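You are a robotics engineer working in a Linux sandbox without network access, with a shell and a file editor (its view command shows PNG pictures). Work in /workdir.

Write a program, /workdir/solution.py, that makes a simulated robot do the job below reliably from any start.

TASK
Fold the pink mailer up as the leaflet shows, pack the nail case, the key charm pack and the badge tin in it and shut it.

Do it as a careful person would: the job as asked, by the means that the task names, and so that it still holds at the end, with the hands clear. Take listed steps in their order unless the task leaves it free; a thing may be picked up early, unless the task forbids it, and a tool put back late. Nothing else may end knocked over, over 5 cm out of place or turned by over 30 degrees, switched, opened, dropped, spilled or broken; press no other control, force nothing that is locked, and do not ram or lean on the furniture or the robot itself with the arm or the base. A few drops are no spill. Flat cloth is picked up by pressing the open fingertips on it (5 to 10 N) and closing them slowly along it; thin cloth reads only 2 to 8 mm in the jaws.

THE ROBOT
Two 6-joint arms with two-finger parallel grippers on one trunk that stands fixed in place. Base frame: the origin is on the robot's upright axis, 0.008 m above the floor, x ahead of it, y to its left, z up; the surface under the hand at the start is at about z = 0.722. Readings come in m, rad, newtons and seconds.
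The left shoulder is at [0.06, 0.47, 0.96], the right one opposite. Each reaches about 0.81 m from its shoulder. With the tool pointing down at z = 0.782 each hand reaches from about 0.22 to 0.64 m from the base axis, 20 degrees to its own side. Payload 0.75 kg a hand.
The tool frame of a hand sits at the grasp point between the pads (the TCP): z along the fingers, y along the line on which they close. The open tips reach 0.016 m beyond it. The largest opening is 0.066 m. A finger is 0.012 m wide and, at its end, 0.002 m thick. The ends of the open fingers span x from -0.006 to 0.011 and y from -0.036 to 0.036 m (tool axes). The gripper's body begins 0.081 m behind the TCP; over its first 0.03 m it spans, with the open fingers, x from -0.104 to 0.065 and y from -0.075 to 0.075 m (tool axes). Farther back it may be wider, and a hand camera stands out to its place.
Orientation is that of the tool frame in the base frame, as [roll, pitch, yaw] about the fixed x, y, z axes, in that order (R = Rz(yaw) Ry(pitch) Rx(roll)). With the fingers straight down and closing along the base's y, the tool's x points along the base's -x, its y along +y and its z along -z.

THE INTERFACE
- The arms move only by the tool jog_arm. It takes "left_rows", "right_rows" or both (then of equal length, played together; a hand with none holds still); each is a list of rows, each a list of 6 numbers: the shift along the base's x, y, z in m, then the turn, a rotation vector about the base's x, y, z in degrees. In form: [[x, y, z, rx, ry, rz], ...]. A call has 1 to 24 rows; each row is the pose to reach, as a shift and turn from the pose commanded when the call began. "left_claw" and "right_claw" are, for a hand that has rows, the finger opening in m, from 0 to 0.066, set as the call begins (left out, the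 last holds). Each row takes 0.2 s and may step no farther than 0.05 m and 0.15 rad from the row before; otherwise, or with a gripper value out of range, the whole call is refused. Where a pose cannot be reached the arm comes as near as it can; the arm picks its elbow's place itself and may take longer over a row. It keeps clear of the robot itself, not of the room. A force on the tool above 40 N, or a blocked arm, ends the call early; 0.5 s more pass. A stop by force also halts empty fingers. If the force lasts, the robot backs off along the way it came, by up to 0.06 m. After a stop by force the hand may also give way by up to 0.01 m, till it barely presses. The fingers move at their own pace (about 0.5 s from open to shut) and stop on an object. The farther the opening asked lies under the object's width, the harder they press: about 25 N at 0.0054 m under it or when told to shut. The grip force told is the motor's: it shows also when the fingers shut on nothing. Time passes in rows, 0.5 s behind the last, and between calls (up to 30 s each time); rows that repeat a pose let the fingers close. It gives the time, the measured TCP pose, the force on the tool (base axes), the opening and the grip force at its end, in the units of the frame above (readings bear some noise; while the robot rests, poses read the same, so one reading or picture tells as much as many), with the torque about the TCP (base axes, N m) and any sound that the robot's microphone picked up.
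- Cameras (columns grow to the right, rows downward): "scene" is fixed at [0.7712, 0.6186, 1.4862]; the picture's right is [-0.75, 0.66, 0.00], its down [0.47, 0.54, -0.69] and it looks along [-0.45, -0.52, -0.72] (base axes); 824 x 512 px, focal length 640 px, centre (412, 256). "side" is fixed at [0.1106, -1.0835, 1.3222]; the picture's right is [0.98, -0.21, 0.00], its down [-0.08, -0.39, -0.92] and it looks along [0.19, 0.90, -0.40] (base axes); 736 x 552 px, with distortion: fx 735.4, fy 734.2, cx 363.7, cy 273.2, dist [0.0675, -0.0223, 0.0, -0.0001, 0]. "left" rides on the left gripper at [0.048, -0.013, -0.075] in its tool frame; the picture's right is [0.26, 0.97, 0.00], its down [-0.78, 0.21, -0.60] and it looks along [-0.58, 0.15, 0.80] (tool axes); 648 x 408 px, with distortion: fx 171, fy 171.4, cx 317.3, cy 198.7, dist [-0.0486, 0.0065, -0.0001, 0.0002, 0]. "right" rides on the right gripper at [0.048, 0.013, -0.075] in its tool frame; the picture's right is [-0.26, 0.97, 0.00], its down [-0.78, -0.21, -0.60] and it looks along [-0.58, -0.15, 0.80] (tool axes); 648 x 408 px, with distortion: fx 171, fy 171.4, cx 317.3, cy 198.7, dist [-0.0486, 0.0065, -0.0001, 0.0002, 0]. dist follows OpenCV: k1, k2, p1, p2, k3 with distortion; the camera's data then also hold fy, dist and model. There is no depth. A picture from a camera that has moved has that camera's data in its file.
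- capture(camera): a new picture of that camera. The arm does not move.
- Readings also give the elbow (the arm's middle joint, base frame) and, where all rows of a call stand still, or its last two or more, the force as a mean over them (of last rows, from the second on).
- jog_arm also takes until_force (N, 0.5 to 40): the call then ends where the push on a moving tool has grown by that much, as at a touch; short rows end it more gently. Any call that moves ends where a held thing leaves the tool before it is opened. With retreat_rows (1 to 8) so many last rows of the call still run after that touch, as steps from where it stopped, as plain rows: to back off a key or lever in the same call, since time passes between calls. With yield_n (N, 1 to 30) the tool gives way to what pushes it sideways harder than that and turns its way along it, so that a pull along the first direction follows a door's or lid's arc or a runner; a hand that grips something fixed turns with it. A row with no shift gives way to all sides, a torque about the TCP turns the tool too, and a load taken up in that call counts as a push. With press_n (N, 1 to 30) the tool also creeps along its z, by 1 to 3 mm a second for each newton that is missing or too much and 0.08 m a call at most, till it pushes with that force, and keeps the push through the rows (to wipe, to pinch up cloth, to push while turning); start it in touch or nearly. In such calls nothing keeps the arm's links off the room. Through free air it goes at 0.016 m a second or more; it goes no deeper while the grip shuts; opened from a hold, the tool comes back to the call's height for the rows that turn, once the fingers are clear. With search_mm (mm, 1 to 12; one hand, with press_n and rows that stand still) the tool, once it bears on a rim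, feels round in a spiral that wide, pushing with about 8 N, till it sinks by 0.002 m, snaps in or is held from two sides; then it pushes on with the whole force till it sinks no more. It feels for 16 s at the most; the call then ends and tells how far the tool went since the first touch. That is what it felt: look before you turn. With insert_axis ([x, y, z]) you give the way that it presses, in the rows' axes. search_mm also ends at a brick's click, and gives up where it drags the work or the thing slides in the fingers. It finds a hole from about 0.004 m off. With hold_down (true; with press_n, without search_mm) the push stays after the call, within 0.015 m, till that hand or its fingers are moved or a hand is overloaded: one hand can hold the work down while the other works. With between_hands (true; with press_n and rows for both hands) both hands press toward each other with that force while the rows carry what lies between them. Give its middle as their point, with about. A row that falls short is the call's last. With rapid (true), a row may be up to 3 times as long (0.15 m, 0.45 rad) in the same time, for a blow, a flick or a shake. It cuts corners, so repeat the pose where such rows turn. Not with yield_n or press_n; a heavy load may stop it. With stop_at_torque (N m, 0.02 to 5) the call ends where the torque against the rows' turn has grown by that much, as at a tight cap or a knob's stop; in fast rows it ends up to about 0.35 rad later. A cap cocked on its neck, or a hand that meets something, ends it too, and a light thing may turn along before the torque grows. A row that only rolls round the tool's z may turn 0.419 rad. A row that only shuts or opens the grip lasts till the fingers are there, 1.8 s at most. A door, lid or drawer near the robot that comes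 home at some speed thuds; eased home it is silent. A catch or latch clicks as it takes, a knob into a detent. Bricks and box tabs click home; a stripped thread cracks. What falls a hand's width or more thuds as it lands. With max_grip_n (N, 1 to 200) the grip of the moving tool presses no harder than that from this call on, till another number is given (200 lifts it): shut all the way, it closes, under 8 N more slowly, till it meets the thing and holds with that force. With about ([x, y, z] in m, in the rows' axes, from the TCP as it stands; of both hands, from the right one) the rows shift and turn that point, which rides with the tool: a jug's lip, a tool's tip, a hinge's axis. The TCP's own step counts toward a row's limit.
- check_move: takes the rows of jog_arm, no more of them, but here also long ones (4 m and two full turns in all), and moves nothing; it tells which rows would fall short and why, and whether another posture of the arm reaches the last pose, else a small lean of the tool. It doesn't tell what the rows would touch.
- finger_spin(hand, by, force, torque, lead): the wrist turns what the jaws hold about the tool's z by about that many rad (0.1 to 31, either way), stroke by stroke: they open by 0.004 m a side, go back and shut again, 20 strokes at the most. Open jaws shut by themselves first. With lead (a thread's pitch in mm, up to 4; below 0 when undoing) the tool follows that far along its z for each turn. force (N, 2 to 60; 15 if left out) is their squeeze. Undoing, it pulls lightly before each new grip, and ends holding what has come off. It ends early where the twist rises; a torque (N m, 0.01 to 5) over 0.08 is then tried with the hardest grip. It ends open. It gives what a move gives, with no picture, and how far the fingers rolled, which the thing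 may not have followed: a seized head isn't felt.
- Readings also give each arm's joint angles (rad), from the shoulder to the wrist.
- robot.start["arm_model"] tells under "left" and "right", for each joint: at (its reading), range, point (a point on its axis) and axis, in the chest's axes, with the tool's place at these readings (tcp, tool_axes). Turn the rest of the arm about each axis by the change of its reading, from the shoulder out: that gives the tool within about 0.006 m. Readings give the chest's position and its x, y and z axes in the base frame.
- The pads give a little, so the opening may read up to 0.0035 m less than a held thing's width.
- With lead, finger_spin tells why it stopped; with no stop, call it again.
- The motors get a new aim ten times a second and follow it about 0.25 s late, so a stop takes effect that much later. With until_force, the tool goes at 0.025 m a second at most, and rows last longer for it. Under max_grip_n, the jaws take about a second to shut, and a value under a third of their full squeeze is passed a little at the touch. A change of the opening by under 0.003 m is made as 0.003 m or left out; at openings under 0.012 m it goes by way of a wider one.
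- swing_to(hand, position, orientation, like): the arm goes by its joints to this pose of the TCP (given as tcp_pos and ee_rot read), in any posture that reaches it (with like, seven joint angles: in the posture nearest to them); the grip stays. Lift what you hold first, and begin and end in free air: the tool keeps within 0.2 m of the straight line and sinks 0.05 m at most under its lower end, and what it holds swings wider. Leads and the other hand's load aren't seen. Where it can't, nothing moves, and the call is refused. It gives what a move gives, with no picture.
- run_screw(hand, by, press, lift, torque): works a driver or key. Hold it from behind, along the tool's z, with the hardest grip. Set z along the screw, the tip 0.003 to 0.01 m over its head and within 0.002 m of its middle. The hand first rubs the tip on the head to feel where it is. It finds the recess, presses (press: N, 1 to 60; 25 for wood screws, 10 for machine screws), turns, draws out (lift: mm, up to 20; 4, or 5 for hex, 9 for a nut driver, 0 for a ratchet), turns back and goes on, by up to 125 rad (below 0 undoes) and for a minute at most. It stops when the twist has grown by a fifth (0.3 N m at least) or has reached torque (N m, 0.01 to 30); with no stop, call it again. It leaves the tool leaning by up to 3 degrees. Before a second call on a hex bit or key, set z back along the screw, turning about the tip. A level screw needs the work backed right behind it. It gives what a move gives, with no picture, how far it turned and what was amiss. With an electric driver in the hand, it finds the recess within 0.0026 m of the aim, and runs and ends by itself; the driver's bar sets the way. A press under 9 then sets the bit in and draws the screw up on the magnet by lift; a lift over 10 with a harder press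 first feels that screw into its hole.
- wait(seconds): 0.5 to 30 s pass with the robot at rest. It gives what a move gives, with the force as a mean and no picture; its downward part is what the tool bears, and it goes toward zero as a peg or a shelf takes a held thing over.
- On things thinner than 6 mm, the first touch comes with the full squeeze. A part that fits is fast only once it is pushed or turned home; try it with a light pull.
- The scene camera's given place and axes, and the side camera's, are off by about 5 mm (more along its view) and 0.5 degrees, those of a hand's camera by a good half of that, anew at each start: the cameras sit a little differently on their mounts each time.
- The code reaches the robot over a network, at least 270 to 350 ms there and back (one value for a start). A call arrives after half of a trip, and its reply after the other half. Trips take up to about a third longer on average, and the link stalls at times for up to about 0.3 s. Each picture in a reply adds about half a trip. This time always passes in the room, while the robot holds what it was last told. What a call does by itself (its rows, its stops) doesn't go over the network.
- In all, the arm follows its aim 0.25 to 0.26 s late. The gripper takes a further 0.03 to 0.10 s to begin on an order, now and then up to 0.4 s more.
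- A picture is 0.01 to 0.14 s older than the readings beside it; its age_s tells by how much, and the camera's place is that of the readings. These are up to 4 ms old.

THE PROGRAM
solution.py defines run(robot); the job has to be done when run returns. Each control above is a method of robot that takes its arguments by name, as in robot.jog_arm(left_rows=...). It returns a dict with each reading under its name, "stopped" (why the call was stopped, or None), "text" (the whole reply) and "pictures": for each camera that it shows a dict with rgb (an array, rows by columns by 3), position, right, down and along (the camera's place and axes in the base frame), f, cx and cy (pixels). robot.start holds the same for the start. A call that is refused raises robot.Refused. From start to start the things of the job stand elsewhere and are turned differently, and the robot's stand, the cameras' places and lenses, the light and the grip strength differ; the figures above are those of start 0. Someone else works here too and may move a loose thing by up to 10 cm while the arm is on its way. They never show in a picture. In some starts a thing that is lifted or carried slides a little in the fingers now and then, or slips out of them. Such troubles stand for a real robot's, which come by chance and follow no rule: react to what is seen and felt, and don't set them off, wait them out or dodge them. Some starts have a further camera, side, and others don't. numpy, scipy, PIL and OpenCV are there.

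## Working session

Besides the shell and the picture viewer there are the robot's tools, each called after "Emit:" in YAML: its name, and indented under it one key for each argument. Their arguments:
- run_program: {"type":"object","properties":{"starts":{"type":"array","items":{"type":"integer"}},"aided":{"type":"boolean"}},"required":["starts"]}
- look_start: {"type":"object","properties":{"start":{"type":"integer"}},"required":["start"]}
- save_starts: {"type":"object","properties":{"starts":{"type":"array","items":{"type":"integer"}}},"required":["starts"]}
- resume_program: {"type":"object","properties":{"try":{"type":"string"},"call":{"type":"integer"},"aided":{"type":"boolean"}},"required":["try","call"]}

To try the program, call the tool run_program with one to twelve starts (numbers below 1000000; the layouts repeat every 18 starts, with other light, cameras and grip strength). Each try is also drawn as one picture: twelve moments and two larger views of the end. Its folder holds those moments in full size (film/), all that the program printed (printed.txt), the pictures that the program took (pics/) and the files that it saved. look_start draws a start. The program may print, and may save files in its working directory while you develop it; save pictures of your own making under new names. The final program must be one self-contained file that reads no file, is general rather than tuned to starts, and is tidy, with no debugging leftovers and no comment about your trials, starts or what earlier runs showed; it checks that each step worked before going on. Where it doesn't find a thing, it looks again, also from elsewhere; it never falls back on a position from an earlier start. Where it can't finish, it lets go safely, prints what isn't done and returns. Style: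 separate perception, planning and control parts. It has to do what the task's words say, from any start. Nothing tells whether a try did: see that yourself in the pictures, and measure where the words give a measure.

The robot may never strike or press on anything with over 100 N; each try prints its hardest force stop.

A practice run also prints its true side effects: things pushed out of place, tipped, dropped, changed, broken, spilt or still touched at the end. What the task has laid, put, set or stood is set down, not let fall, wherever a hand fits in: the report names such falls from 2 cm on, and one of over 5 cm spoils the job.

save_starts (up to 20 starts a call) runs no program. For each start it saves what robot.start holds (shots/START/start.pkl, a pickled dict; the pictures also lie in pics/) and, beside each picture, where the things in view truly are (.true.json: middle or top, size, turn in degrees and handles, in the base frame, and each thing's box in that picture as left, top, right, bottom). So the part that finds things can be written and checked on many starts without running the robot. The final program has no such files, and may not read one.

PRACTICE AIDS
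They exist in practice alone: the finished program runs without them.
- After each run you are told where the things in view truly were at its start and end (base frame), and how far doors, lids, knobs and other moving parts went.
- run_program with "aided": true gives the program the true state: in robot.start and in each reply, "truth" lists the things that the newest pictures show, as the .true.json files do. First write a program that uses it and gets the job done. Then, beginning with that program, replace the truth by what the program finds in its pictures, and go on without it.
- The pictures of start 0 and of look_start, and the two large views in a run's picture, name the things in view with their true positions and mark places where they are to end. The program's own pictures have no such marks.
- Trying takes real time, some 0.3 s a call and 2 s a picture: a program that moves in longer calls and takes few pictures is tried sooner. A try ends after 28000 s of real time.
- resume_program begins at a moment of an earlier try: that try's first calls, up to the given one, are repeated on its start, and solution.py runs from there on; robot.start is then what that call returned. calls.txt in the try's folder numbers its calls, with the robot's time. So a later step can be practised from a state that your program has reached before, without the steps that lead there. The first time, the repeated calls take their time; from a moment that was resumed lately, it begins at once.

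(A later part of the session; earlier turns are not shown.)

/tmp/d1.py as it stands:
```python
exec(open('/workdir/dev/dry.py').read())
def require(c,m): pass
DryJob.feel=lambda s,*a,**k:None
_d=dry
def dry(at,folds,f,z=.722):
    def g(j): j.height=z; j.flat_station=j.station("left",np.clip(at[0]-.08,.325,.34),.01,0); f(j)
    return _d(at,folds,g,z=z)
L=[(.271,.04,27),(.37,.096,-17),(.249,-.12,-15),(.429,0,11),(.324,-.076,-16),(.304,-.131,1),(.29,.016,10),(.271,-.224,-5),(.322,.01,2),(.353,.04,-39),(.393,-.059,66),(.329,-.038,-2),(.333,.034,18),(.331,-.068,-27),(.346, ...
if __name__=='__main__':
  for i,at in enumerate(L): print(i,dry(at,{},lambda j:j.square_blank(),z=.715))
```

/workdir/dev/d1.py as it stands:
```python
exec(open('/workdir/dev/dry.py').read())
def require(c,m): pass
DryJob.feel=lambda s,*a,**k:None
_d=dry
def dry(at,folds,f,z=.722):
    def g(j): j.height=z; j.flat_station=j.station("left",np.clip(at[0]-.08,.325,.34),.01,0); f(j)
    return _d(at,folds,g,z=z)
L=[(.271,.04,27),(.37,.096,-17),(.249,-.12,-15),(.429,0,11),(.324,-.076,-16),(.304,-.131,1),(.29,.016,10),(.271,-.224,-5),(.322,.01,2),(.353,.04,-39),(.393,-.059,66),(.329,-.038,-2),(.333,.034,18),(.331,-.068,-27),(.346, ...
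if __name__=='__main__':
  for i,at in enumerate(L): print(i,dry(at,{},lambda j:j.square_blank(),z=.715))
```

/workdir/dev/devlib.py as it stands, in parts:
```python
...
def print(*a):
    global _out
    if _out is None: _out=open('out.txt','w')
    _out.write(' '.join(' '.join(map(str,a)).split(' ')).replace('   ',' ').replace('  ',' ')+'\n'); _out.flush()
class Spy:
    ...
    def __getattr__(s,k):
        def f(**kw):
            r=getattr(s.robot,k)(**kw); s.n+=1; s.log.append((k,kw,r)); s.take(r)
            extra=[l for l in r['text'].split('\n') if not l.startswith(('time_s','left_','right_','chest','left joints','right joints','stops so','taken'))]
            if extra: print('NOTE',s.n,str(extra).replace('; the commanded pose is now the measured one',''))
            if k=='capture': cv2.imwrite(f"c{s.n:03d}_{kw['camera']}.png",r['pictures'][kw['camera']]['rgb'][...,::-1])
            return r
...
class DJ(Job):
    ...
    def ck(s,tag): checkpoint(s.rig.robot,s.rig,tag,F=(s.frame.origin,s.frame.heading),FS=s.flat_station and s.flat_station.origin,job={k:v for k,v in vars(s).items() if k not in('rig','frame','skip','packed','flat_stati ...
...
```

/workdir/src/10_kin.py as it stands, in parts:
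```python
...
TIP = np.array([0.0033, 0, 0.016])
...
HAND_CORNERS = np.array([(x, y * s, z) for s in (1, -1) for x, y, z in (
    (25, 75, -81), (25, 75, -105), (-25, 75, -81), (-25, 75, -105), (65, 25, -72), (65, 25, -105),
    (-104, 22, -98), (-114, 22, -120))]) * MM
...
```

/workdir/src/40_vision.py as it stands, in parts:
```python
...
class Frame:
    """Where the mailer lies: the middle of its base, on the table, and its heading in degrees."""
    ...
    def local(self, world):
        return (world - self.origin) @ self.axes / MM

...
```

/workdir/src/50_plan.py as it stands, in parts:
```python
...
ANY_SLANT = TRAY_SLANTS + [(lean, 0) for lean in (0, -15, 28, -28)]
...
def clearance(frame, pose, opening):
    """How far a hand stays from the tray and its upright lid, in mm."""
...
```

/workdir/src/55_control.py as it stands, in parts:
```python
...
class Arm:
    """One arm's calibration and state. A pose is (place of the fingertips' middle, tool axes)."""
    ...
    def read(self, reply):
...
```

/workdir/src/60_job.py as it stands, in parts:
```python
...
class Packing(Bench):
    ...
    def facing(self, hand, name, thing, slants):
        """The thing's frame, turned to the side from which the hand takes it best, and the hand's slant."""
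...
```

Emit:
run_program:
  starts: [126,127,128,129,130,131,133,135,136]
  aided: true

```text
start 126: the program ran to its end; ended at 1374 s after 699 calls; force stops 0; side effects: none; picture: runs/051_start126/film.png
truly, at the start (base frame, m): pink mailer middle [0.271, 0.04, 0.734], turned -63.0 degrees; nail case middle [0.503, -0.114, 0.741], turned -155.0 degrees; pink mailer inside top [0.275, 0.042, 0.736], turned -63.0 degrees; key charm pack middle [0.49, -0.238, 0.742], turned 40.0 degrees; badge tin middle [0.25, 0.39, 0.742], turned -46.0 degrees; pink mailer left lid wing middle [0.381, 0.22, 0.734], turned to 0.0 degrees (shut 90.0, open 0.0); pink mailer left back ear middle [0.295, 0.188, 0.734], turned to 0.0 degrees (shut 90.0, open 0.0); pink mailer lid middle [0.431, 0.122, 0.734], turned to -0.0 degrees (shut 90.0, open 0.0); pink mailer right wall top middle [0.346, -0.107, 0.734], turned to 0.0 degrees (shut 90.0, open 0.0); pink mailer right inner wall middle [0.362, -0.137, 0.734], turned to 0.0 degrees (shut 90.0, open 0.0); pink mailer back wall middle [0.352, 0.081, 0.734], turned to -0.0 degrees (shut 90.0, open 0.0); pink mailer right outer wall middle [0.33, -0.076, 0.734], turned to -0.0 degrees (shut 90.0, open 0.0); pink mailer left outer wall middle [0.212, 0.156, 0.734], turned to -0.0 degrees (shut 90.0, open 0.0); pink mailer right front ear middle [0.247, -0.109, 0.734], turned to -0.0 degrees (shut 90.0, open 0.0); pink mailer left wall top middle [0.196, 0.187, 0.734], turned to 0.0 degrees (shut 90.0, open 0.0); pink mailer tuck flap middle [0.507, 0.16, 0.734], turned to -0.0 degrees (shut 90.0, open 0.0)
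truly, at the end (base frame, m): 
truly, parts that move: pink mailer left lid wing turns from 90 (shut) to 0 (open) degrees: 0 at the start, 0 to 164.4 on the way, 89.1 at the end; pink mailer left back ear turns from 90 (shut) to 0 (open) degrees: 0 at the start, -32 to 163.6 on the way, 89.5 at the end; pink mailer lid turns from 90 (shut) to 0 (open) degrees: -0 at the start, -1.2 to 91.1 on the way, 91.1 at the end; pink mailer right wall top turns from 90 (shut) to 0 (open) degrees: 0 at the start, -3.5 to 98.9 on the way, 87.5 at the end; pink mailer right inner wall turns from 90 (shut) to 0 (open) degrees: 0 at the start, 0 to 107 on the way, 91.8 at the end; pink mailer back wall turns from 90 (shut) to 0 (open) degrees: -0 at the start, -0 to 91.2 on the way, 91.1 at the end; pink mailer right outer wall turns from 90 (shut) to 0 (open) degrees: -0 at the start, -2.4 to 90.4 on the way, 89.6 at the end; pink mailer left outer wall turns from 90 (shut) to 0 (open) degrees: -0 at the start, -0.4 to 90.4 on the way, 89.6 at the end

start 127: the program ran to its end; ended at 1509 s after 788 calls; force stops 0; side effects: none; picture: runs/051_start127/film.png
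truly, at the start (base frame, m): pink mailer middle [0.32, 0.046, 0.728], turned -107.0 degrees; nail case middle [0.422, -0.291, 0.735], turned -39.0 degrees; pink mailer inside top [0.324, 0.045, 0.729], turned -107.0 degrees; key charm pack middle [0.282, -0.378, 0.735], turned -167.0 degrees; badge tin middle [0.506, 0.289, 0.735], turned 174.0 degrees; pink mailer left outer wall middle [0.358, 0.171, 0.728], turned to -0.0 degrees (shut 90.0, open 0.0); pink mailer left wall top middle [0.368, 0.204, 0.728], turned to 0.0 degrees (shut 90.0, open 0.0); pink mailer left back ear middle [0.441, 0.136, 0.728], turned to 0.0 degrees (shut 90.0, open 0.0); pink mailer left inner wall middle [0.378, 0.237, 0.728], turned to 0.0 degrees (shut 90.0, open 0.0); pink mailer left front ear middle [0.27, 0.188, 0.728], turned to -0.0 degrees (shut 90.0, open 0.0); pink mailer back wall middle [0.407, 0.02, 0.728], turned to -0.0 degrees (shut 90.0, open 0.0); pink mailer left lid wing middle [0.524, 0.099, 0.728], turned to 0.0 degrees (shut 90.0, open 0.0); pink mailer front wall middle [0.234, 0.073, 0.728], turned to 0.0 degrees (shut 90.0, open 0.0); pink mailer lid middle [0.491, -0.006, 0.728], turned to -0.0 degrees (shut 90.0, open 0.0); pink mailer right inner wall middle [0.261, -0.144, 0.728], turned to 0.0 degrees (shut 90.0, open 0.0); pink mailer right back ear middle [0.37, -0.096, 0.728], turned to 0.0 degrees (shut 90.0, open 0.0)
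truly, at the end (base frame, m): pink mailer middle [0.382, 0.064, 0.728], turned -90.0 degrees; nail case middle [0.37, -0.126, 0.735], turned -1.0 degrees; pink mailer inside top [0.386, 0.064, 0.729], turned -90.0 degrees; key charm pack middle [0.38, 0.118, 0.738], turned 90.0 degrees; badge tin middle [0.381, 0.059, 0.738], turned 171.0 degrees; pink mailer right wall top middle [0.381, -0.031, 0.791], turned to 85.6 degrees (shut 90.0, open 0.0); pink mailer left wall top middle [0.383, 0.16, 0.791], turned to 81.2 degrees (shut 90.0, open 0.0); pink mailer right lid wing middle [0.382, -0.023, 0.765], turned to 89.1 degrees (shut 90.0, open 0.0); pink mailer right outer wall middle [0.381, -0.034, 0.76], turned to 89.6 degrees (shut 90.0, open 0.0); pink mailer right front ear middle [0.348, -0.03, 0.758], turned to 89.5 degrees (shut 90.0, open 0.0); pink mailer right inner wall middle [0.381, -0.027, 0.76], turned to 93.7 degrees (shut 90.0, open 0.0); pink mailer left lid wing middle [0.383, 0.152, 0.765], turned to 89.1 degrees (shut 90.0, open 0.0); pink mailer left outer wall middle [0.383, 0.163, 0.76], turned to 89.6 degrees (shut 90.0, open 0.0); pink mailer left front ear middle [0.349, 0.16, 0.758], turned to 89.5 degrees (shut 90.0, open 0.0); pink mailer left inner wall middle [0.383, 0.156, 0.761], turned to 98.1 degrees (shut 90.0, open 0.0); pink mailer right back ear middle [0.413, -0.031, 0.758], turned to 89.5 degrees (shut 90.0, open 0.0)
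truly, parts that move: pink mailer left outer wall turns from 90 (shut) to 0 (open) degrees: -0 at the start, -0.1 to 90.4 on the way, 89.6 at the end; pink mailer left wall top turns from 90 (shut) to 0 (open) degrees: 0 at the start, -3.5 to 99.4 on the way, 81.2 at the end; pink mailer left back ear turns from 90 (shut) to 0 (open) degrees: 0 at the start, -35.3 to 166.2 on the way, 89.5 at the end; pink mailer left inner wall turns from 90 (shut) to 0 (open) degrees: 0 at the start, 0 to 110.8 on the way, 98.1 at the end; pink mailer left front ear turns from 90 (shut) to 0 (open) degrees: -0 at the start, -6.5 to 172 on the way, 89.5 at the end; pink mailer back wall turns from 90 (shut) to 0 (open) degrees: -0 at the start, -0 to 108.1 on the way, 91.1 at the end; pink mailer left lid wing turns from 90 (shut) to 0 (open) degrees: 0 at the start, 0 to 164 on the way, 89.1 at the end; pink mailer front wall turns from 90 (shut) to 0 (open) degrees: 0 at the start, 0 to 139.8 on the way, 89.2 at the end

start 128: the program ran to its end; ended at 1449 s after 718 calls; force stops 1, the hardest at 40 N; side effects: key charm pack was let fall 5 cm into its place; picture: runs/051_start128/film.png
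truly, at the start (base frame, m): pink mailer middle [0.249, -0.12, 0.734], turned -105.0 degrees; nail case middle [0.293, -0.513, 0.741], turned 59.0 degrees; pink mailer inside top [0.253, -0.121, 0.735], turned -105.0 degrees; key charm pack middle [0.445, -0.376, 0.741], turned 25.0 degrees; badge tin middle [0.252, 0.169, 0.741], turned 153.0 degrees; pink mailer left back ear middle [0.367, -0.026, 0.734], turned to 0.0 degrees (shut 90.0, open 0.0); pink mailer left outer wall middle [0.283, 0.005, 0.734], turned to -0.0 degrees (shut 90.0, open 0.0); pink mailer left wall top middle [0.292, 0.039, 0.734], turned to 0.0 degrees (shut 90.0, open 0.0); pink mailer left inner wall middle [0.3, 0.072, 0.734], turned to 0.0 degrees (shut 90.0, open 0.0); pink mailer left lid wing middle [0.452, -0.06, 0.734], turned to 0.0 degrees (shut 90.0, open 0.0); pink mailer back wall middle [0.337, -0.144, 0.734], turned to -0.0 degrees (shut 90.0, open 0.0); pink mailer left front ear middle [0.194, 0.02, 0.734], turned to -0.0 degrees (shut 90.0, open 0.0); pink mailer lid middle [0.423, -0.166, 0.734], turned to -0.0 degrees (shut 90.0, open 0.0); pink mailer front wall middle [0.162, -0.097, 0.734], turned to 0.0 degrees (shut 90.0, open 0.0); pink mailer tuck flap middle [0.505, -0.188, 0.734], turned to -0.0 degrees (shut 90.0, open 0.0); pink mailer right back ear middle [0.304, -0.26, 0.734], turned to 0.0 degrees (shut 90.0, open 0.0)
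truly, at the end (base frame, m): pink mailer middle [0.387, 0.053, 0.734], turned -90.0 degrees; nail case middle [0.401, -0.002, 0.744], turned -1.0 degrees; pink mailer inside top [0.391, 0.053, 0.735], turned -90.0 degrees; key charm pack middle [0.362, -0.003, 0.767], turned 89.0 degrees; badge tin middle [0.392, 0.045, 0.762], turned 7.0 degrees; pink mailer right wall top middle [0.387, -0.042, 0.797], turned to 82.2 degrees (shut 90.0, open 0.0); pink mailer left wall top middle [0.388, 0.148, 0.797], turned to 81.2 degrees (shut 90.0, open 0.0); pink mailer right lid wing middle [0.385, -0.034, 0.778], turned to 88.9 degrees (shut 90.0, open 0.0); pink mailer left lid wing middle [0.386, 0.141, 0.778], turned to 88.9 degrees (shut 90.0, open 0.0); pink mailer right outer wall middle [0.387, -0.045, 0.765], turned to 89.6 degrees (shut 90.0, open 0.0); pink mailer right front ear middle [0.354, -0.042, 0.764], turned to 89.5 degrees (shut 90.0, open 0.0); pink mailer left outer wall middle [0.388, 0.152, 0.765], turned to 89.6 degrees (shut 90.0, open 0.0); pink mailer right inner wall middle [0.387, -0.038, 0.767], turned to 97.1 degrees (shut 90.0, open 0.0); pink mailer left front ear middle [0.355, 0.149, 0.764], turned to 89.5 degrees (shut 90.0, open 0.0); pink mailer left inner wall middle [0.388, 0.145, 0.767], turned to 98.1 degrees (shut 90.0, open 0.0); pink mailer right back ear middle [0.419, -0.042, 0.763], turned to 89.5 degrees (shut 90.0, open 0.0)
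truly, parts that move: pink mailer left back ear turns from 90 (shut) to 0 (open) degrees: 0 at the start, -31.1 to 166.1 on the way, 89.5 at the end; pink mailer left outer wall turns from 90 (shut) to 0 (open) degrees: -0 at the start, -0.1 to 90.4 on the way, 89.6 at the end; pink mailer left wall top turns from 90 (shut) to 0 (open) degrees: 0 at the start, -3.1 to 99.3 on the way, 81.2 at the end; pink mailer left inner wall turns from 90 (shut) to 0 (open) degrees: 0 at the start, 0 to 109.2 on the way, 98.1 at the end; pink mailer left lid wing turns from 90 (shut) to 0 (open) degrees: 0 at the start, 0 to 160.1 on the way, 88.9 at the end; pink mailer back wall turns from 90 (shut) to 0 (open) degrees: -0 at the start, -0 to 91.1 on the way, 91.1 at the end; pink mailer left front ear turns from 90 (shut) to 0 (open) degrees: -0 at the start, -6.6 to 170.9 on the way, 89.5 at the end; pink mailer lid turns from 90 (shut) to 0 (open) degrees: -0 at the start, -2.9 to 85.1 on the way, 84.7 at the end

start 129: the program ran to its end; ended at 1347 s after 669 calls; force stops 0; side effects: key charm pack was let fall 4 cm into its place; picture: runs/051_start129/film.png
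truly, at the start (base frame, m): pink mailer middle [0.275, 0.033, 0.738], turned -79.0 degrees; nail case middle [0.278, -0.298, 0.745], turned -39.0 degrees; pink mailer inside top [0.279, 0.034, 0.739], turned -79.0 degrees; key charm pack middle [0.461, -0.309, 0.745], turned -143.0 degrees; badge tin middle [0.245, 0.447, 0.745], turned -73.0 degrees; pink mailer left back ear middle [0.338, 0.169, 0.738], turned to 0.0 degrees (shut 90.0, open 0.0); pink mailer left lid wing middle [0.43, 0.176, 0.738], turned to 0.0 degrees (shut 90.0, open 0.0); pink mailer right inner wall middle [0.314, -0.162, 0.738], turned to 0.0 degrees (shut 90.0, open 0.0); pink mailer right wall top middle [0.307, -0.129, 0.738], turned to 0.0 degrees (shut 90.0, open 0.0); pink mailer back wall middle [0.364, 0.051, 0.738], turned to -0.0 degrees (shut 90.0, open 0.0); pink mailer lid middle [0.451, 0.068, 0.738], turned to -0.0 degrees (shut 90.0, open 0.0); pink mailer right outer wall middle [0.3, -0.094, 0.738], turned to -0.0 degrees (shut 90.0, open 0.0); pink mailer left outer wall middle [0.249, 0.161, 0.738], turned to -0.0 degrees (shut 90.0, open 0.0); pink mailer right back ear middle [0.386, -0.068, 0.738], turned to 0.0 degrees (shut 90.0, open 0.0); pink mailer left wall top middle [0.243, 0.195, 0.738], turned to 0.0 degrees (shut 90.0, open 0.0); pink mailer left inner wall middle [0.236, 0.228, 0.738], turned to 0.0 degrees (shut 90.0, open 0.0)
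truly, at the end (base frame, m): pink mailer middle [0.385, 0.062, 0.738], turned -90.0 degrees; nail case middle [0.389, 0.003, 0.748], turned 0.0 degrees; pink mailer inside top [0.389, 0.062, 0.739], turned -90.0 degrees; key charm pack middle [0.37, 0.012, 0.765], turned -89.0 degrees; badge tin middle [0.39, 0.054, 0.766], turned -180.0 degrees; pink mailer right wall top middle [0.384, -0.033, 0.801], turned to 87.1 degrees (shut 90.0, open 0.0); pink mailer left wall top middle [0.385, 0.157, 0.801], turned to 81.5 degrees (shut 90.0, open 0.0); pink mailer right lid wing middle [0.385, -0.025, 0.775], turned to 89.1 degrees (shut 90.0, open 0.0); pink mailer right outer wall middle [0.384, -0.037, 0.77], turned to 89.6 degrees (shut 90.0, open 0.0); pink mailer right front ear middle [0.351, -0.033, 0.768], turned to 89.5 degrees (shut 90.0, open 0.0); pink mailer left lid wing middle [0.385, 0.149, 0.775], turned to 90.7 degrees (shut 90.0, open 0.0); pink mailer left outer wall middle [0.385, 0.16, 0.77], turned to 89.6 degrees (shut 90.0, open 0.0); pink mailer left front ear middle [0.352, 0.157, 0.768], turned to 89.5 degrees (shut 90.0, open 0.0); pink mailer right inner wall middle [0.384, -0.029, 0.77], turned to 92.2 degrees (shut 90.0, open 0.0); pink mailer left inner wall middle [0.385, 0.153, 0.771], turned to 97.8 degrees (shut 90.0, open 0.0); pink mailer right back ear middle [0.416, -0.033, 0.767], turned to 89.5 degrees (shut 90.0, open 0.0)
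truly, parts that move: pink mailer left back ear turns from 90 (shut) to 0 (open) degrees: 0 at the start, -34.8 to 172 on the way, 89.5 at the end; pink mailer left lid wing turns from 90 (shut) to 0 (open) degrees: 0 at the start, 0 to 162.5 on the way, 90.7 at the end; pink mailer right inner wall turns from 90 (shut) to 0 (open) degrees: 0 at the start, 0 to 110.5 on the way, 92.2 at the end; pink mailer right wall top turns from 90 (shut) to 0 (open) degrees: 0 at the start, -3.5 to 98.9 on the way, 87.1 at the end; pink mailer back wall turns from 90 (shut) to 0 (open) degrees: -0 at the start, -0 to 91.2 on the way, 91.1 at the end; pink mailer lid turns from 90 (shut) to 0 (open) degrees: -0 at the start, -3.8 to 91.1 on the way, 91.1 at the end; pink mailer right outer wall turns from 90 (shut) to 0 (open) degrees: -0 at the start, -5 to 90.4 on the way, 89.6 at the end; pink mailer left outer wall turns from 90 (shut) to 0 (open) degrees: -0 at the start, -0 to 90.4 on the way, 89.6 at the end

start 130: the program ran to its end; ended at 1550 s after 777 calls; force stops 0; side effects: badge tin was let fall 5 cm into its place; picture: runs/051_start130/film.png
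truly, at the start (base frame, m): pink mailer middle [0.324, -0.076, 0.73], turned -106.0 degrees; nail case middle [0.558, -0.39, 0.737], turned 48.0 degrees; pink mailer inside top [0.328, -0.077, 0.731], turned -106.0 degrees; key charm pack middle [0.464, -0.508, 0.737], turned 174.0 degrees; badge tin middle [0.437, 0.218, 0.737], turned 78.0 degrees; pink mailer left outer wall middle [0.359, 0.049, 0.73], turned to -0.0 degrees (shut 90.0, open 0.0); pink mailer right inner wall middle [0.27, -0.268, 0.73], turned to 0.0 degrees (shut 90.0, open 0.0); pink mailer left wall top middle [0.368, 0.083, 0.73], turned to 0.0 degrees (shut 90.0, open 0.0); pink mailer left back ear middle [0.442, 0.017, 0.73], turned to 0.0 degrees (shut 90.0, open 0.0); pink mailer right wall top middle [0.279, -0.235, 0.73], turned to 0.0 degrees (shut 90.0, open 0.0); pink mailer left front ear middle [0.271, 0.065, 0.73], turned to -0.0 degrees (shut 90.0, open 0.0); pink mailer back wall middle [0.411, -0.101, 0.73], turned to -0.0 degrees (shut 90.0, open 0.0); pink mailer right back ear middle [0.377, -0.217, 0.73], turned to 0.0 degrees (shut 90.0, open 0.0); pink mailer left inner wall middle [0.378, 0.116, 0.73], turned to 0.0 degrees (shut 90.0, open 0.0); pink mailer front wall middle [0.237, -0.052, 0.73], turned to 0.0 degrees (shut 90.0, open 0.0); pink mailer right outer wall middle [0.289, -0.201, 0.73], turned to -0.0 degrees (shut 90.0, open 0.0)
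truly, at the end (base frame, m): pink mailer middle [0.382, 0.058, 0.73], turned -90.0 degrees; nail case middle [0.368, 0.014, 0.74], turned 0.0 degrees; pink mailer inside top [0.386, 0.058, 0.731], turned -90.0 degrees; key charm pack middle [0.371, 0.114, 0.74], turned 90.0 degrees; badge tin middle [0.359, 0.063, 0.749], turned -62.0 degrees; pink mailer right wall top middle [0.381, -0.037, 0.793], turned to 81.6 degrees (shut 90.0, open 0.0); pink mailer left wall top middle [0.382, 0.154, 0.793], turned to 81.2 degrees (shut 90.0, open 0.0); pink mailer right lid wing middle [0.379, -0.029, 0.776], turned to 89.7 degrees (shut 90.0, open 0.0); pink mailer left lid wing middle [0.38, 0.146, 0.776], turned to 88.9 degrees (shut 90.0, open 0.0); pink mailer right outer wall middle [0.381, -0.04, 0.761], turned to 89.6 degrees (shut 90.0, open 0.0); pink mailer right front ear middle [0.349, -0.037, 0.76], turned to 89.5 degrees (shut 90.0, open 0.0); pink mailer right inner wall middle [0.381, -0.033, 0.763], turned to 97.7 degrees (shut 90.0, open 0.0); pink mailer left outer wall middle [0.382, 0.157, 0.761], turned to 89.6 degrees (shut 90.0, open 0.0); pink mailer left front ear middle [0.349, 0.154, 0.76], turned to 89.5 degrees (shut 90.0, open 0.0); pink mailer left inner wall middle [0.382, 0.15, 0.763], turned to 98.0 degrees (shut 90.0, open 0.0); pink mailer right back ear middle [0.414, -0.037, 0.759], turned to 89.5 degrees (shut 90.0, open 0.0)
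truly, parts that move: pink mailer left outer wall turns from 90 (shut) to 0 (open) degrees: -0 at the start, -0.1 to 90.4 on the way, 89.6 at the end; pink mailer right inner wall turns from 90 (shut) to 0 (open) degrees: 0 at the start, 0 to 110.5 on the way, 97.7 at the end; pink mailer left wall top turns from 90 (shut) to 0 (open) degrees: 0 at the start, -3.6 to 99.3 on the way, 81.2 at the end; pink mailer left back ear turns from 90 (shut) to 0 (open) degrees: 0 at the start, -33.7 to 170.1 on the way, 89.5 at the end; pink mailer right wall top turns from 90 (shut) to 0 (open) degrees: 0 at the start, -3.1 to 97 on the way, 81.6 at the end; pink mailer left front ear turns from 90 (shut) to 0 (open) degrees: -0 at the start, -3.9 to 171.9 on the way, 89.5 at the end; pink mailer back wall turns from 90 (shut) to 0 (open) degrees: -0 at the start, -0 to 91.2 on the way, 91.1 at the end; pink mailer right back ear turns from 90 (shut) to 0 (open) degrees: 0 at the start, -29.7 to 166.5 on the way, 89.5 at the end

start 131: the program ran to its end; ended at 1414 s after 722 calls; force stops 0; side effects: badge tin was let fall 5 cm into its place; picture: runs/051_start131/film.png
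truly, at the start (base frame, m): pink mailer middle [0.304, -0.131, 0.722], turned -89.0 degrees; nail case middle [0.506, -0.362, 0.729], turned -59.0 degrees; pink mailer inside top [0.308, -0.13, 0.724], turned -89.0 degrees; key charm pack middle [0.491, -0.496, 0.73], turned -3.0 degrees; badge tin middle [0.348, 0.3, 0.73], turned 143.0 degrees; pink mailer right inner wall middle [0.309, -0.33, 0.722], turned to 0.0 degrees (shut 90.0, open 0.0); pink mailer right wall top middle [0.308, -0.295, 0.722], turned to 0.0 degrees (shut 90.0, open 0.0); pink mailer right outer wall middle [0.307, -0.26, 0.722], turned to -0.0 degrees (shut 90.0, open 0.0); pink mailer right front ear middle [0.218, -0.254, 0.722], turned to -0.0 degrees (shut 90.0, open 0.0); pink mailer right back ear middle [0.396, -0.249, 0.722], turned to 0.0 degrees (shut 90.0, open 0.0); pink mailer left wall top middle [0.3, 0.034, 0.722], turned to 0.0 degrees (shut 90.0, open 0.0); pink mailer left outer wall middle [0.301, -0.001, 0.722], turned to -0.0 degrees (shut 90.0, open 0.0); pink mailer left inner wall middle [0.299, 0.069, 0.722], turned to 0.0 degrees (shut 90.0, open 0.0); pink mailer left front ear middle [0.212, -0.012, 0.722], turned to -0.0 degrees (shut 90.0, open 0.0); pink mailer left back ear middle [0.39, -0.007, 0.722], turned to 0.0 degrees (shut 90.0, open 0.0); pink mailer right lid wing middle [0.487, -0.236, 0.722], turned to 0.0 degrees (shut 90.0, open 0.0)
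truly, at the end (base frame, m): pink mailer middle [0.388, 0.061, 0.722], turned -91.0 degrees; nail case middle [0.383, 0.007, 0.732], turned 0.0 degrees; pink mailer inside top [0.392, 0.061, 0.724], turned -91.0 degrees; key charm pack middle [0.386, 0.116, 0.733], turned -89.0 degrees; badge tin middle [0.362, 0.117, 0.751], turned 99.0 degrees; pink mailer right wall top middle [0.387, -0.034, 0.786], turned to 80.2 degrees (shut 90.0, open 0.0); pink mailer left wall top middle [0.389, 0.156, 0.785], turned to 87.4 degrees (shut 90.0, open 0.0); pink mailer right lid wing middle [0.388, -0.026, 0.759], turned to 89.1 degrees (shut 90.0, open 0.0); pink mailer right outer wall middle [0.387, -0.038, 0.754], turned to 89.6 degrees (shut 90.0, open 0.0); pink mailer left lid wing middle [0.39, 0.148, 0.76], turned to 89.1 degrees (shut 90.0, open 0.0); pink mailer left outer wall middle [0.389, 0.159, 0.754], turned to 89.6 degrees (shut 90.0, open 0.0); pink mailer right front ear middle [0.354, -0.034, 0.753], turned to 89.5 degrees (shut 90.0, open 0.0); pink mailer left front ear middle [0.356, 0.156, 0.753], turned to 89.5 degrees (shut 90.0, open 0.0); pink mailer right inner wall middle [0.387, -0.03, 0.755], turned to 99.1 degrees (shut 90.0, open 0.0); pink mailer left inner wall middle [0.389, 0.152, 0.754], turned to 91.9 degrees (shut 90.0, open 0.0); pink mailer right back ear middle [0.419, -0.035, 0.752], turned to 89.5 degrees (shut 90.0, open 0.0)
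truly, parts that move: pink mailer right inner wall turns from 90 (shut) to 0 (open) degrees: 0 at the start, 0 to 111.3 on the way, 99.1 at the end; pink mailer right wall top turns from 90 (shut) to 0 (open) degrees: 0 at the start, -3.5 to 96.9 on the way, 80.2 at the end; pink mailer right outer wall turns from 90 (shut) to 0 (open) degrees: -0 at the start, -3.1 to 90.5 on the way, 89.6 at the end; pink mailer right front ear turns from 90 (shut) to 0 (open) degrees: -0 at the start, -6.2 to 172 on the way, 89.5 at the end; pink mailer right back ear turns from 90 (shut) to 0 (open) degrees: 0 at the start, -27.8 to 157.6 on the way, 89.5 at the end; pink mailer left wall top turns from 90 (shut) to 0 (open) degrees: 0 at the start, -3.2 to 99.3 on the way, 87.4 at the end; pink mailer left outer wall turns from 90 (shut) to 0 (open) degrees: -0 at the start, -0 to 90.4 on the way, 89.6 at the end; pink mailer left inner wall turns from 90 (shut) to 0 (open) degrees: 0 at the start, 0 to 107.3 on the way, 91.9 at the end

start 133: the program ran to its end; ended at 1218 s after 582 calls; force stops 0; side effects: none; picture: runs/051_start133/film.png
truly, at the start (base frame, m): pink mailer middle [0.271, -0.224, 0.722], turned -95.0 degrees; nail case middle [0.564, -0.458, 0.729], turned -72.0 degrees; pink mailer inside top [0.275, -0.224, 0.723], turned -95.0 degrees; key charm pack middle [0.394, -0.465, 0.729], turned -107.0 degrees; badge tin middle [0.39, 0.253, 0.729], turned -84.0 degrees; pink mailer left wall top middle [0.285, -0.06, 0.722], turned to 0.0 degrees (shut 90.0, open 0.0); pink mailer left inner wall middle [0.288, -0.026, 0.722], turned to 0.0 degrees (shut 90.0, open 0.0); pink mailer left outer wall middle [0.282, -0.094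, 0.722], turned to -0.0 degrees (shut 90.0, open 0.0); pink mailer left front ear middle [0.193, -0.096, 0.722], turned to -0.0 degrees (shut 90.0, open 0.0); pink mailer left back ear middle [0.371, -0.111, 0.722], turned to 0.0 degrees (shut 90.0, open 0.0); pink mailer left lid wing middle [0.46, -0.13, 0.722], turned to 0.0 degrees (shut 90.0, open 0.0); pink mailer front wall middle [0.181, -0.216, 0.722], turned to 0.0 degrees (shut 90.0, open 0.0); pink mailer back wall middle [0.362, -0.232, 0.722], turned to -0.0 degrees (shut 90.0, open 0.0); pink mailer right back ear middle [0.35, -0.352, 0.722], turned to 0.0 degrees (shut 90.0, open 0.0); pink mailer right inner wall middle [0.254, -0.422, 0.722], turned to 0.0 degrees (shut 90.0, open 0.0); pink mailer right lid wing middle [0.441, -0.349, 0.722], turned to 0.0 degrees (shut 90.0, open 0.0)
truly, at the end (base frame, m): pink mailer middle [0.377, 0.067, 0.722], turned -90.0 degrees; nail case middle [0.379, 0.01, 0.732], turned 1.0 degrees; pink mailer inside top [0.381, 0.067, 0.723], turned -90.0 degrees; key charm pack middle [0.38, 0.121, 0.732], turned 90.0 degrees; badge tin middle [0.377, 0.062, 0.732], turned -100.0 degrees; pink mailer right wall top middle [0.377, -0.028, 0.785], turned to 79.8 degrees (shut 90.0, open 0.0); pink mailer left wall top middle [0.378, 0.162, 0.785], turned to 83.0 degrees (shut 90.0, open 0.0); pink mailer right lid wing middle [0.378, -0.021, 0.759], turned to 89.1 degrees (shut 90.0, open 0.0); pink mailer right outer wall middle [0.377, -0.032, 0.753], turned to 89.6 degrees (shut 90.0, open 0.0); pink mailer right front ear middle [0.344, -0.028, 0.752], turned to 89.5 degrees (shut 90.0, open 0.0); pink mailer right inner wall middle [0.377, -0.025, 0.755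], turned to 99.4 degrees (shut 90.0, open 0.0); pink mailer left lid wing middle [0.378, 0.154, 0.759], turned to 89.1 degrees (shut 90.0, open 0.0); pink mailer left outer wall middle [0.378, 0.165, 0.753], turned to 89.6 degrees (shut 90.0, open 0.0); pink mailer left front ear middle [0.344, 0.162, 0.752], turned to 89.5 degrees (shut 90.0, open 0.0); pink mailer left inner wall middle [0.378, 0.158, 0.755], turned to 96.3 degrees (shut 90.0, open 0.0); pink mailer right back ear middle [0.409, -0.028, 0.751], turned to 89.5 degrees (shut 90.0, open 0.0)
truly, parts that move: pink mailer left wall top turns from 90 (shut) to 0 (open) degrees: 0 at the start, -2.6 to 99.4 on the way, 83 at the end; pink mailer left inner wall turns from 90 (shut) to 0 (open) degrees: 0 at the start, 0 to 100.3 on the way, 96.3 at the end; pink mailer left outer wall turns from 90 (shut) to 0 (open) degrees: -0 at the start, -0 to 90.4 on the way, 89.6 at the end; pink mailer left front ear turns from 90 (shut) to 0 (open) degrees: -0 at the start, -6.4 to 170.1 on the way, 89.5 at the end; pink mailer left back ear turns from 90 (shut) to 0 (open) degrees: 0 at the start, -32.7 to 164.2 on the way, 89.5 at the end; pink mailer left lid wing turns from 90 (shut) to 0 (open) degrees: 0 at the start, 0 to 162.1 on the way, 89.1 at the end; pink mailer front wall turns from 90 (shut) to 0 (open) degrees: 0 at the start, 0 to 139.6 on the way, 89.2 at the end; pink mailer back wall turns from 90 (shut) to 0 (open) degrees: -0 at the start, -0 to 106.9 on the way, 91.1 at the end

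start 135: the program ran to its end; ended at 1330 s after 667 calls; force stops 0; side effects: none; picture: runs/051_start135/film.png
truly, at the start (base frame, m): pink mailer middle [0.353, 0.04, 0.736], turned -129.0 degrees; nail case middle [0.293, -0.339, 0.743], turned 48.0 degrees; pink mailer inside top [0.356, 0.037, 0.737], turned -129.0 degrees; key charm pack middle [0.583, -0.27, 0.743], turned 23.0 degrees; badge tin middle [0.382, 0.378, 0.743], turned 92.0 degrees; pink mailer left front ear middle [0.359, 0.19, 0.736], turned to -0.0 degrees (shut 90.0, open 0.0); pink mailer front wall middle [0.282, 0.096, 0.736], turned to 0.0 degrees (shut 90.0, open 0.0); pink mailer right back ear middle [0.346, -0.11, 0.736], turned to 0.0 degrees (shut 90.0, open 0.0); pink mailer left outer wall middle [0.434, 0.141, 0.736], turned to -0.0 degrees (shut 90.0, open 0.0); pink mailer right wall top middle [0.249, -0.089, 0.736], turned to 0.0 degrees (shut 90.0, open 0.0); pink mailer right outer wall middle [0.271, -0.061, 0.736], turned to -0.0 degrees (shut 90.0, open 0.0); pink mailer right lid wing middle [0.424, -0.159, 0.736], turned to 0.0 degrees (shut 90.0, open 0.0); pink mailer right inner wall middle [0.228, -0.115, 0.736], turned to 0.0 degrees (shut 90.0, open 0.0); pink mailer left wall top middle [0.456, 0.168, 0.736], turned to 0.0 degrees (shut 90.0, open 0.0); pink mailer left inner wall middle [0.477, 0.195, 0.736], turned to 0.0 degrees (shut 90.0, open 0.0); pink mailer back wall middle [0.423, -0.017, 0.736], turned to -0.0 degrees (shut 90.0, open 0.0)
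truly, at the end (base frame, m): pink mailer middle [0.389, 0.062, 0.736], turned -89.0 degrees; nail case middle [0.39, 0.007, 0.746], turned 179.0 degrees; pink mailer inside top [0.393, 0.062, 0.737], turned -89.0 degrees; key charm pack middle [0.391, 0.115, 0.746], turned -89.0 degrees; badge tin middle [0.392, 0.059, 0.746], turned 24.0 degrees; pink mailer right wall top middle [0.39, -0.033, 0.799], turned to 81.0 degrees (shut 90.0, open 0.0); pink mailer left wall top middle [0.388, 0.157, 0.799], turned to 82.2 degrees (shut 90.0, open 0.0); pink mailer right lid wing middle [0.391, -0.025, 0.773], turned to 89.1 degrees (shut 90.0, open 0.0); pink mailer left lid wing middle [0.389, 0.149, 0.773], turned to 89.1 degrees (shut 90.0, open 0.0); pink mailer right outer wall middle [0.39, -0.036, 0.767], turned to 89.6 degrees (shut 90.0, open 0.0); pink mailer left outer wall middle [0.388, 0.161, 0.767], turned to 89.6 degrees (shut 90.0, open 0.0); pink mailer right front ear middle [0.357, -0.033, 0.766], turned to 89.5 degrees (shut 90.0, open 0.0); pink mailer left front ear middle [0.355, 0.157, 0.766], turned to 89.5 degrees (shut 90.0, open 0.0); pink mailer right inner wall middle [0.39, -0.029, 0.769], turned to 98.3 degrees (shut 90.0, open 0.0); pink mailer left inner wall middle [0.389, 0.153, 0.769], turned to 97.1 degrees (shut 90.0, open 0.0); pink mailer left back ear middle [0.421, 0.157, 0.765], turned to 89.5 degrees (shut 90.0, open 0.0)
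truly, parts that move: pink mailer left front ear turns from 90 (shut) to 0 (open) degrees: -0 at the start, -5.4 to 172 on the way, 89.5 at the end; pink mailer front wall turns from 90 (shut) to 0 (open) degrees: 0 at the start, 0 to 139 on the way, 89.2 at the end; pink mailer right back ear turns from 90 (shut) to 0 (open) degrees: 0 at the start, -29 to 164.3 on the way, 89.5 at the end; pink mailer left outer wall turns from 90 (shut) to 0 (open) degrees: -0 at the start, -0.1 to 90.4 on the way, 89.6 at the end; pink mailer right wall top turns from 90 (shut) to 0 (open) degrees: 0 at the start, -3.4 to 99 on the way, 81 at the end; pink mailer right outer wall turns from 90 (shut) to 0 (open) degrees: -0 at the start, -4.2 to 90.4 on the way, 89.6 at the end; pink mailer right lid wing turns from 90 (shut) to 0 (open) degrees: 0 at the start, 0 to 164.1 on the way, 89.1 at the end; pink mailer right inner wall turns from 90 (shut) to 0 (open) degrees: 0 at the start, 0 to 110.2 on the way, 98.3 at the end

start 136: the program ran to its end; ended at 1608 s after 813 calls; force stops 0; side effects: order tin was dropped, not set down; nail case was let fall 4 cm into its place; badge tin was let fall 6 cm into its place; picture: runs/051_start136/film.png
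truly, at the start (base frame, m): pink mailer middle [0.393, -0.059, 0.735], turned -24.0 degrees; nail case middle [0.477, -0.506, 0.742], turned 122.0 degrees; pink mailer inside top [0.394, -0.055, 0.736], turned -24.0 degrees; key charm pack middle [0.422, -0.281, 0.742], turned 130.0 degrees; badge tin middle [0.318, 0.264, 0.742], turned 129.0 degrees; pink mailer right front ear middle [0.468, -0.189, 0.735], turned to -0.0 degrees (shut 90.0, open 0.0); pink mailer front wall middle [0.356, -0.141, 0.735], turned to 0.0 degrees (shut 90.0, open 0.0); pink mailer left back ear middle [0.318, 0.072, 0.735], turned to 0.0 degrees (shut 90.0, open 0.0); pink mailer back wall middle [0.429, 0.024, 0.735], turned to -0.0 degrees (shut 90.0, open 0.0); pink mailer left outer wall middle [0.274, -0.006, 0.735], turned to -0.0 degrees (shut 90.0, open 0.0); pink mailer left wall top middle [0.242, 0.008, 0.735], turned to -0.0 degrees (shut 90.0, open 0.0); pink mailer left lid wing middle [0.364, 0.151, 0.735], turned to 0.0 degrees (shut 90.0, open 0.0); pink mailer lid middle [0.465, 0.106, 0.735], turned to -0.0 degrees (shut 90.0, open 0.0); pink mailer left inner wall middle [0.211, 0.022, 0.735], turned to -0.0 degrees (shut 90.0, open 0.0); pink mailer left front ear middle [0.246, -0.091, 0.735], turned to -0.0 degrees (shut 90.0, open 0.0); pink mailer right outer wall middle [0.512, -0.111, 0.735], turned to -0.0 degrees (shut 90.0, open 0.0)
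truly, at the end (base frame, m): pink mailer middle [0.377, 0.056, 0.735], turned -90.0 degrees; nail case middle [0.377, -0.01, 0.745], turned -180.0 degrees; pink mailer inside top [0.381, 0.056, 0.736], turned -90.0 degrees; key charm pack middle [0.396, 0.047, 0.745], turned 85.0 degrees; badge tin middle [0.354, 0.104, 0.745], turned -128.0 degrees; pink mailer right wall top middle [0.376, -0.039, 0.798], turned to 83.8 degrees (shut 90.0, open 0.0); pink mailer left wall top middle [0.378, 0.152, 0.799], turned to 82.2 degrees (shut 90.0, open 0.0); pink mailer right lid wing middle [0.373, -0.031, 0.785], turned to 88.8 degrees (shut 90.0, open 0.0); pink mailer left lid wing middle [0.375, 0.144, 0.785], turned to 88.8 degrees (shut 90.0, open 0.0); pink mailer right outer wall middle [0.376, -0.042, 0.767], turned to 89.6 degrees (shut 90.0, open 0.0); pink mailer left outer wall middle [0.378, 0.155, 0.767], turned to 89.6 degrees (shut 90.0, open 0.0); pink mailer right front ear middle [0.343, -0.038, 0.765], turned to 89.5 degrees (shut 90.0, open 0.0); pink mailer left front ear middle [0.345, 0.152, 0.765], turned to 89.5 degrees (shut 90.0, open 0.0); pink mailer right inner wall middle [0.376, -0.035, 0.768], turned to 95.5 degrees (shut 90.0, open 0.0); pink mailer left inner wall middle [0.378, 0.148, 0.768], turned to 97.1 degrees (shut 90.0, open 0.0); pink mailer right back ear middle [0.409, -0.039, 0.765], turned to 89.5 degrees (shut 90.0, open 0.0)
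truly, parts that move: pink mailer right front ear turns from 90 (shut) to 0 (open) degrees: -0 at the start, -8 to 169.4 on the way, 89.5 at the end; pink mailer front wall turns from 90 (shut) to 0 (open) degrees: 0 at the start, 0 to 140.7 on the way, 89.5 at the end; pink mailer left back ear turns from 90 (shut) to 0 (open) degrees: 0 at the start, -34.1 to 172 on the way, 89.5 at the end; pink mailer back wall turns from 90 (shut) to 0 (open) degrees: -0 at the start, -0 to 107.6 on the way, 90.8 at the end; pink mailer left outer wall turns from 90 (shut) to 0 (open) degrees: -0 at the start, -0 to 90.4 on the way, 89.6 at the end; pink mailer left wall top turns from 90 (shut) to 0 (open) degrees: -0 at the start, -3.2 to 99.4 on the way, 82.2 at the end; pink mailer left lid wing turns from 90 (shut) to 0 (open) degrees: 0 at the start, 0 to 162.5 on the way, 88.8 at the end; pink mailer lid turns from 90 (shut) to 0 (open) degrees: -0 at the start, -1.6 to 79.9 on the way, 79.3 at the end
```

```bash
cd /workdir; for d in runs/051_*; do echo "== $d"; grep -E '^(EXC|Could|PROV|FELL)' $d/out.txt | grep -v 'provoked slip' | sed -E 's/; the commanded pose is now the measured one//; s/Could not (pack the [a-z ]*|shut the lid): //; s/PROVOKE/P/' | cut -c1-110 | uniq -c | sed 's/^ *//'; done
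```

```text
== runs/051_start126
1 P nail case 150 435
1 FELL 455 nail [ -21 -148 8] yaw 0 tilt 0 seen False
1 P key charm pack 100 494
1 FELL 514 key [ -26 -176 9] yaw -90 tilt 180 seen False
1 P badge tin 125 552
1 FELL 574 badg [-20 139 26] yaw 0 tilt 86 seen False
== runs/051_start127
1 P nail case 125 433
1 FELL 453 nail [ -26 -124 9] yaw 0 tilt 0 seen False
1 the nail case lies where the right hand cannot take it.
2 the nail case lay too close to the mailer.
1 EXC skipped pack the nail case
1 P key charm pack 92 593
1 FELL 613 key [ -20 -185 9] yaw -90 tilt 180 seen False
1 P badge tin 110 651
1 FELL 673 badg [-22 241 9] yaw 7 tilt 0 seen False
== runs/051_start128
1 P nail case 110 445
1 FELL 465 nail [ -14 -193 9] yaw -8 tilt 180 seen False
1 stopped in row 6 (right hand): the force on the tool passed its limit at 40 N (the readings are from after the
1 P key charm pack 80 533
1 FELL 553 key [-20 -62 29] yaw -88 tilt 0 seen [-17 -62 21]
1 P badge tin 100 572
1 FELL 594 badg [-18 145 9] yaw 26 tilt 180 seen False
== runs/051_start129
1 P nail case 100 415
1 FELL 435 nail [ 1 -168 9] yaw -39 tilt 180 seen False
1 P key charm pack 60 473
1 FELL 493 key [-18 -49 29] yaw -89 tilt 0 seen [-15 -52 12]
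1 P badge tin 92 512
1 FELL 534 badg [-25 94 76] yaw -13 tilt 9 seen False
== runs/051_start130
1 P nail case 92 445
1 FELL 465 nail [-22 -89 75] yaw 1 tilt 6 seen False
3 the nail case lies where the right hand cannot take it.
1 EXC skipped pack the nail case
1 P key charm pack 30 572
1 FELL 592 key [-19 -29 29] yaw -90 tilt 0 seen [-16 -30 21]
1 P badge tin 80 621
1 FELL 643 badg [-21 12 22] yaw -60 tilt 155 seen [-20 11 3]
1 the lid does not go right down.
3 something in the mailer keeps the lid ajar.
1 EXC gave up shut the lid (382,58,0) bw=91 fw=90 lbe=90 lfe=90 liw=98 llw=89 low=90 lwt=81 l=82 rbe=90 rfe=90 r
== runs/051_start131
1 P nail case 80 465
1 FELL 485 nail [-12 -48 11] yaw 2 tilt 0 seen [-10 -48 3]
1 P key charm pack 150 530
1 FELL 552 key [ -20 -146 9] yaw -86 tilt 0 seen False
1 P badge tin 60 605
1 FELL 627 badg [-26 61 30] yaw -81 tilt 0 seen [-26 67 3]
== runs/051_start133
== runs/051_start135
1 P nail case 104 414
1 FELL 434 nail [ -39 -183 9] yaw -13 tilt 180 seen False
1 P key charm pack 104 472
1 FELL 492 key [ -17 -157 9] yaw 89 tilt 180 seen False
1 P badge tin 104 530
1 FELL 552 badg [-21 273 9] yaw 47 tilt 0 seen False
== runs/051_start136
1 P nail case 86 440
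1 FELL 460 nail [-13 -66 47] yaw 12 tilt 57 seen [-22 -85 3]
1 P key charm pack 86 479
1 FELL 499 key [-24 -87 76] yaw -89 tilt 5 seen False
1 the key charm pack lay too close to the mailer.
2 the key charm pack lies where the right hand cannot take it.
1 EXC skipped pack the key charm pack
1 P badge tin 86 620
1 FELL 640 badg [-20 44 13] yaw 52 tilt 180 seen [-16 47 3]
2 Could not bend the lid's left flaps: the wall is not in the right hand's fingers.
1 the lid does not go right down.
3 something in the mailer keeps the lid ajar.
1 EXC gave up shut the lid (377,56,0) bw=91 fw=90 lbe=90 lfe=90 liw=97 llw=89 low=90 lwt=82 l=79 rbe=90 rfe=90 r
```

```bash
cd /workdir && sed -n '/PROVOKE nail/,/EXC skipped/p' runs/051_start127/out.txt | cut -c1-130 | grep -v 'survey\|trim' | head -24; sed -n '/PROVOKE nail/,/PROVOKE key/p' runs/051_start128/out.txt | grep LETGO | cut -c1-140; cat > /tmp/t.py <<'E'
__name__='x'
exec(open('/tmp/d1.py').read())
f={'back':90}
def g(j):
    for y in (-.09,-.1,-.11,-.126,-.14,-.15):
        print(y,[ (lambda w: w and (round(w[0].heading),w[1]))(j.facing('right',n,Frame((.37,y,.728),h),ANY_SLANT)) for n,h in (('nail case',0),('nail case',30),('nail case',-30),('nail case',90),('badge tin',0))])
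dry((.395,.08,0),f,g,.728)
E
python3 /tmp/t.py 2>&1 | tail -8
```

```text
PROVOKE nail case 125 433
Could not pack the nail case: provoked slip.
LETGO 436 pack fetch (390,6,3) 
FELL 453 nail [ -26 -124 9] yaw 0 tilt 0 seen False
Could not pack the nail case: the nail case lies where the right hand cannot take it.
LETGO 461 pack fetch fetch park home_in require (390,6,3) 
Could not pack the nail case: the nail case lay too close to the mailer.
LETGO 494 pack fetch fetch (394,82,0) 
Could not pack the nail case: the nail case lay too close to the mailer.
LETGO 545 pack fetch fetch (393,81,0) 
EXC skipped pack the nail case
LETGO 448 pack fetch (393,-1,2) 
LETGO 478 pack fetch fetch pick move (401,-6,7 tilt6) l=-3 rlw=-3
-0.09 [(0, (0, 0)), (30, (15, 0)), (150, (0, 0)), (90, (15, 0)), (30, (15, 0))]
-0.1 [(0, (15, 0)), (30, (15, 0)), (-30, (0, 0)), (90, (15, 0)), (0, (15, 0))]
-0.11 [(0, (15, 0)), (30, (15, 0)), (-30, (15, 0)), (90, (15, 0)), (0, (15, 0))]
-0.126 [(0, (15, 0)), (30, (15, 0)), (-30, (15, 0)), (90, (15, 0)), (0, (15, 0))]
-0.14 [(0, (15, 0)), (30, (15, 0)), (-30, (15, 0)), (90, (15, 0)), (0, (15, 0))]
-0.15 [(0, (15, 0)), (30, (15, 0)), (-30, (15, 0)), (90, (15, 0)), (0, (15, 0))]
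```

```bash
cd /workdir && cat > /tmp/t.py <<'E'
import pickle,glob,numpy as np
exec(''.join(open(f).read() for f in sorted(glob.glob('/workdir/src/*.py'))))
np.set_printoptions(precision=0,suppress=True,linewidth=170)
L=pickle.load(open('runs/051_start128/log.pkl','rb'));ck=pickle.load(open('runs/051_start128/ck_12.pkl','rb'))
F=Frame(*ck['F'])
for n in range(472,479):
    k,kw,r=L[n]
    if k!='jog_arm': continue
    a=Arm('right',r);a.offset=ck['arms']['right']['offset'];p=a.pose
    print(n,F.local(p[0]),'x',F.axes.T@p[1][:,0]*100,'z',F.axes.T@p[1][:,2]*100,round(clearance(F,p,52)),a.force)
print(F.local(p[0]+(HAND_CORNERS-TIP)@p[1].T).T)
E
python3 /tmp/t.py
```

```text
473 [  49. -205.   94.] x [-97. -10.  21.] z [-21.   0. -98.] 4 [-18. -11.  -0.]
474 [  53. -204.  101.] x [-96.  14.  26.] z [-25.   4. -97.] 4 [-20. -11.  -0.]
476 [  62. -201.   64.] x [-96.  13.  23.] z [-22.   7. -97.] 6 [ 8.  1. 19.]
478 [  79. -201.   57.] x [-97.  15.  19.] z [-17.  11. -98.] 15 [-0. -1.  0.]
[[  87.   92.  136.  140.   39.   44.  206.  220.   62.   66.  110.  115.   30.   36.  199.  213.]
 [-135. -138. -143. -145. -177. -181. -209. -212. -282. -285. -290. -293. -226. -230. -252. -256.]
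 [ 162.  186.  153.  176.  157.  190.  150.  170.  151.  174.  141.  165.  153.  186.  147.  167.]]
```

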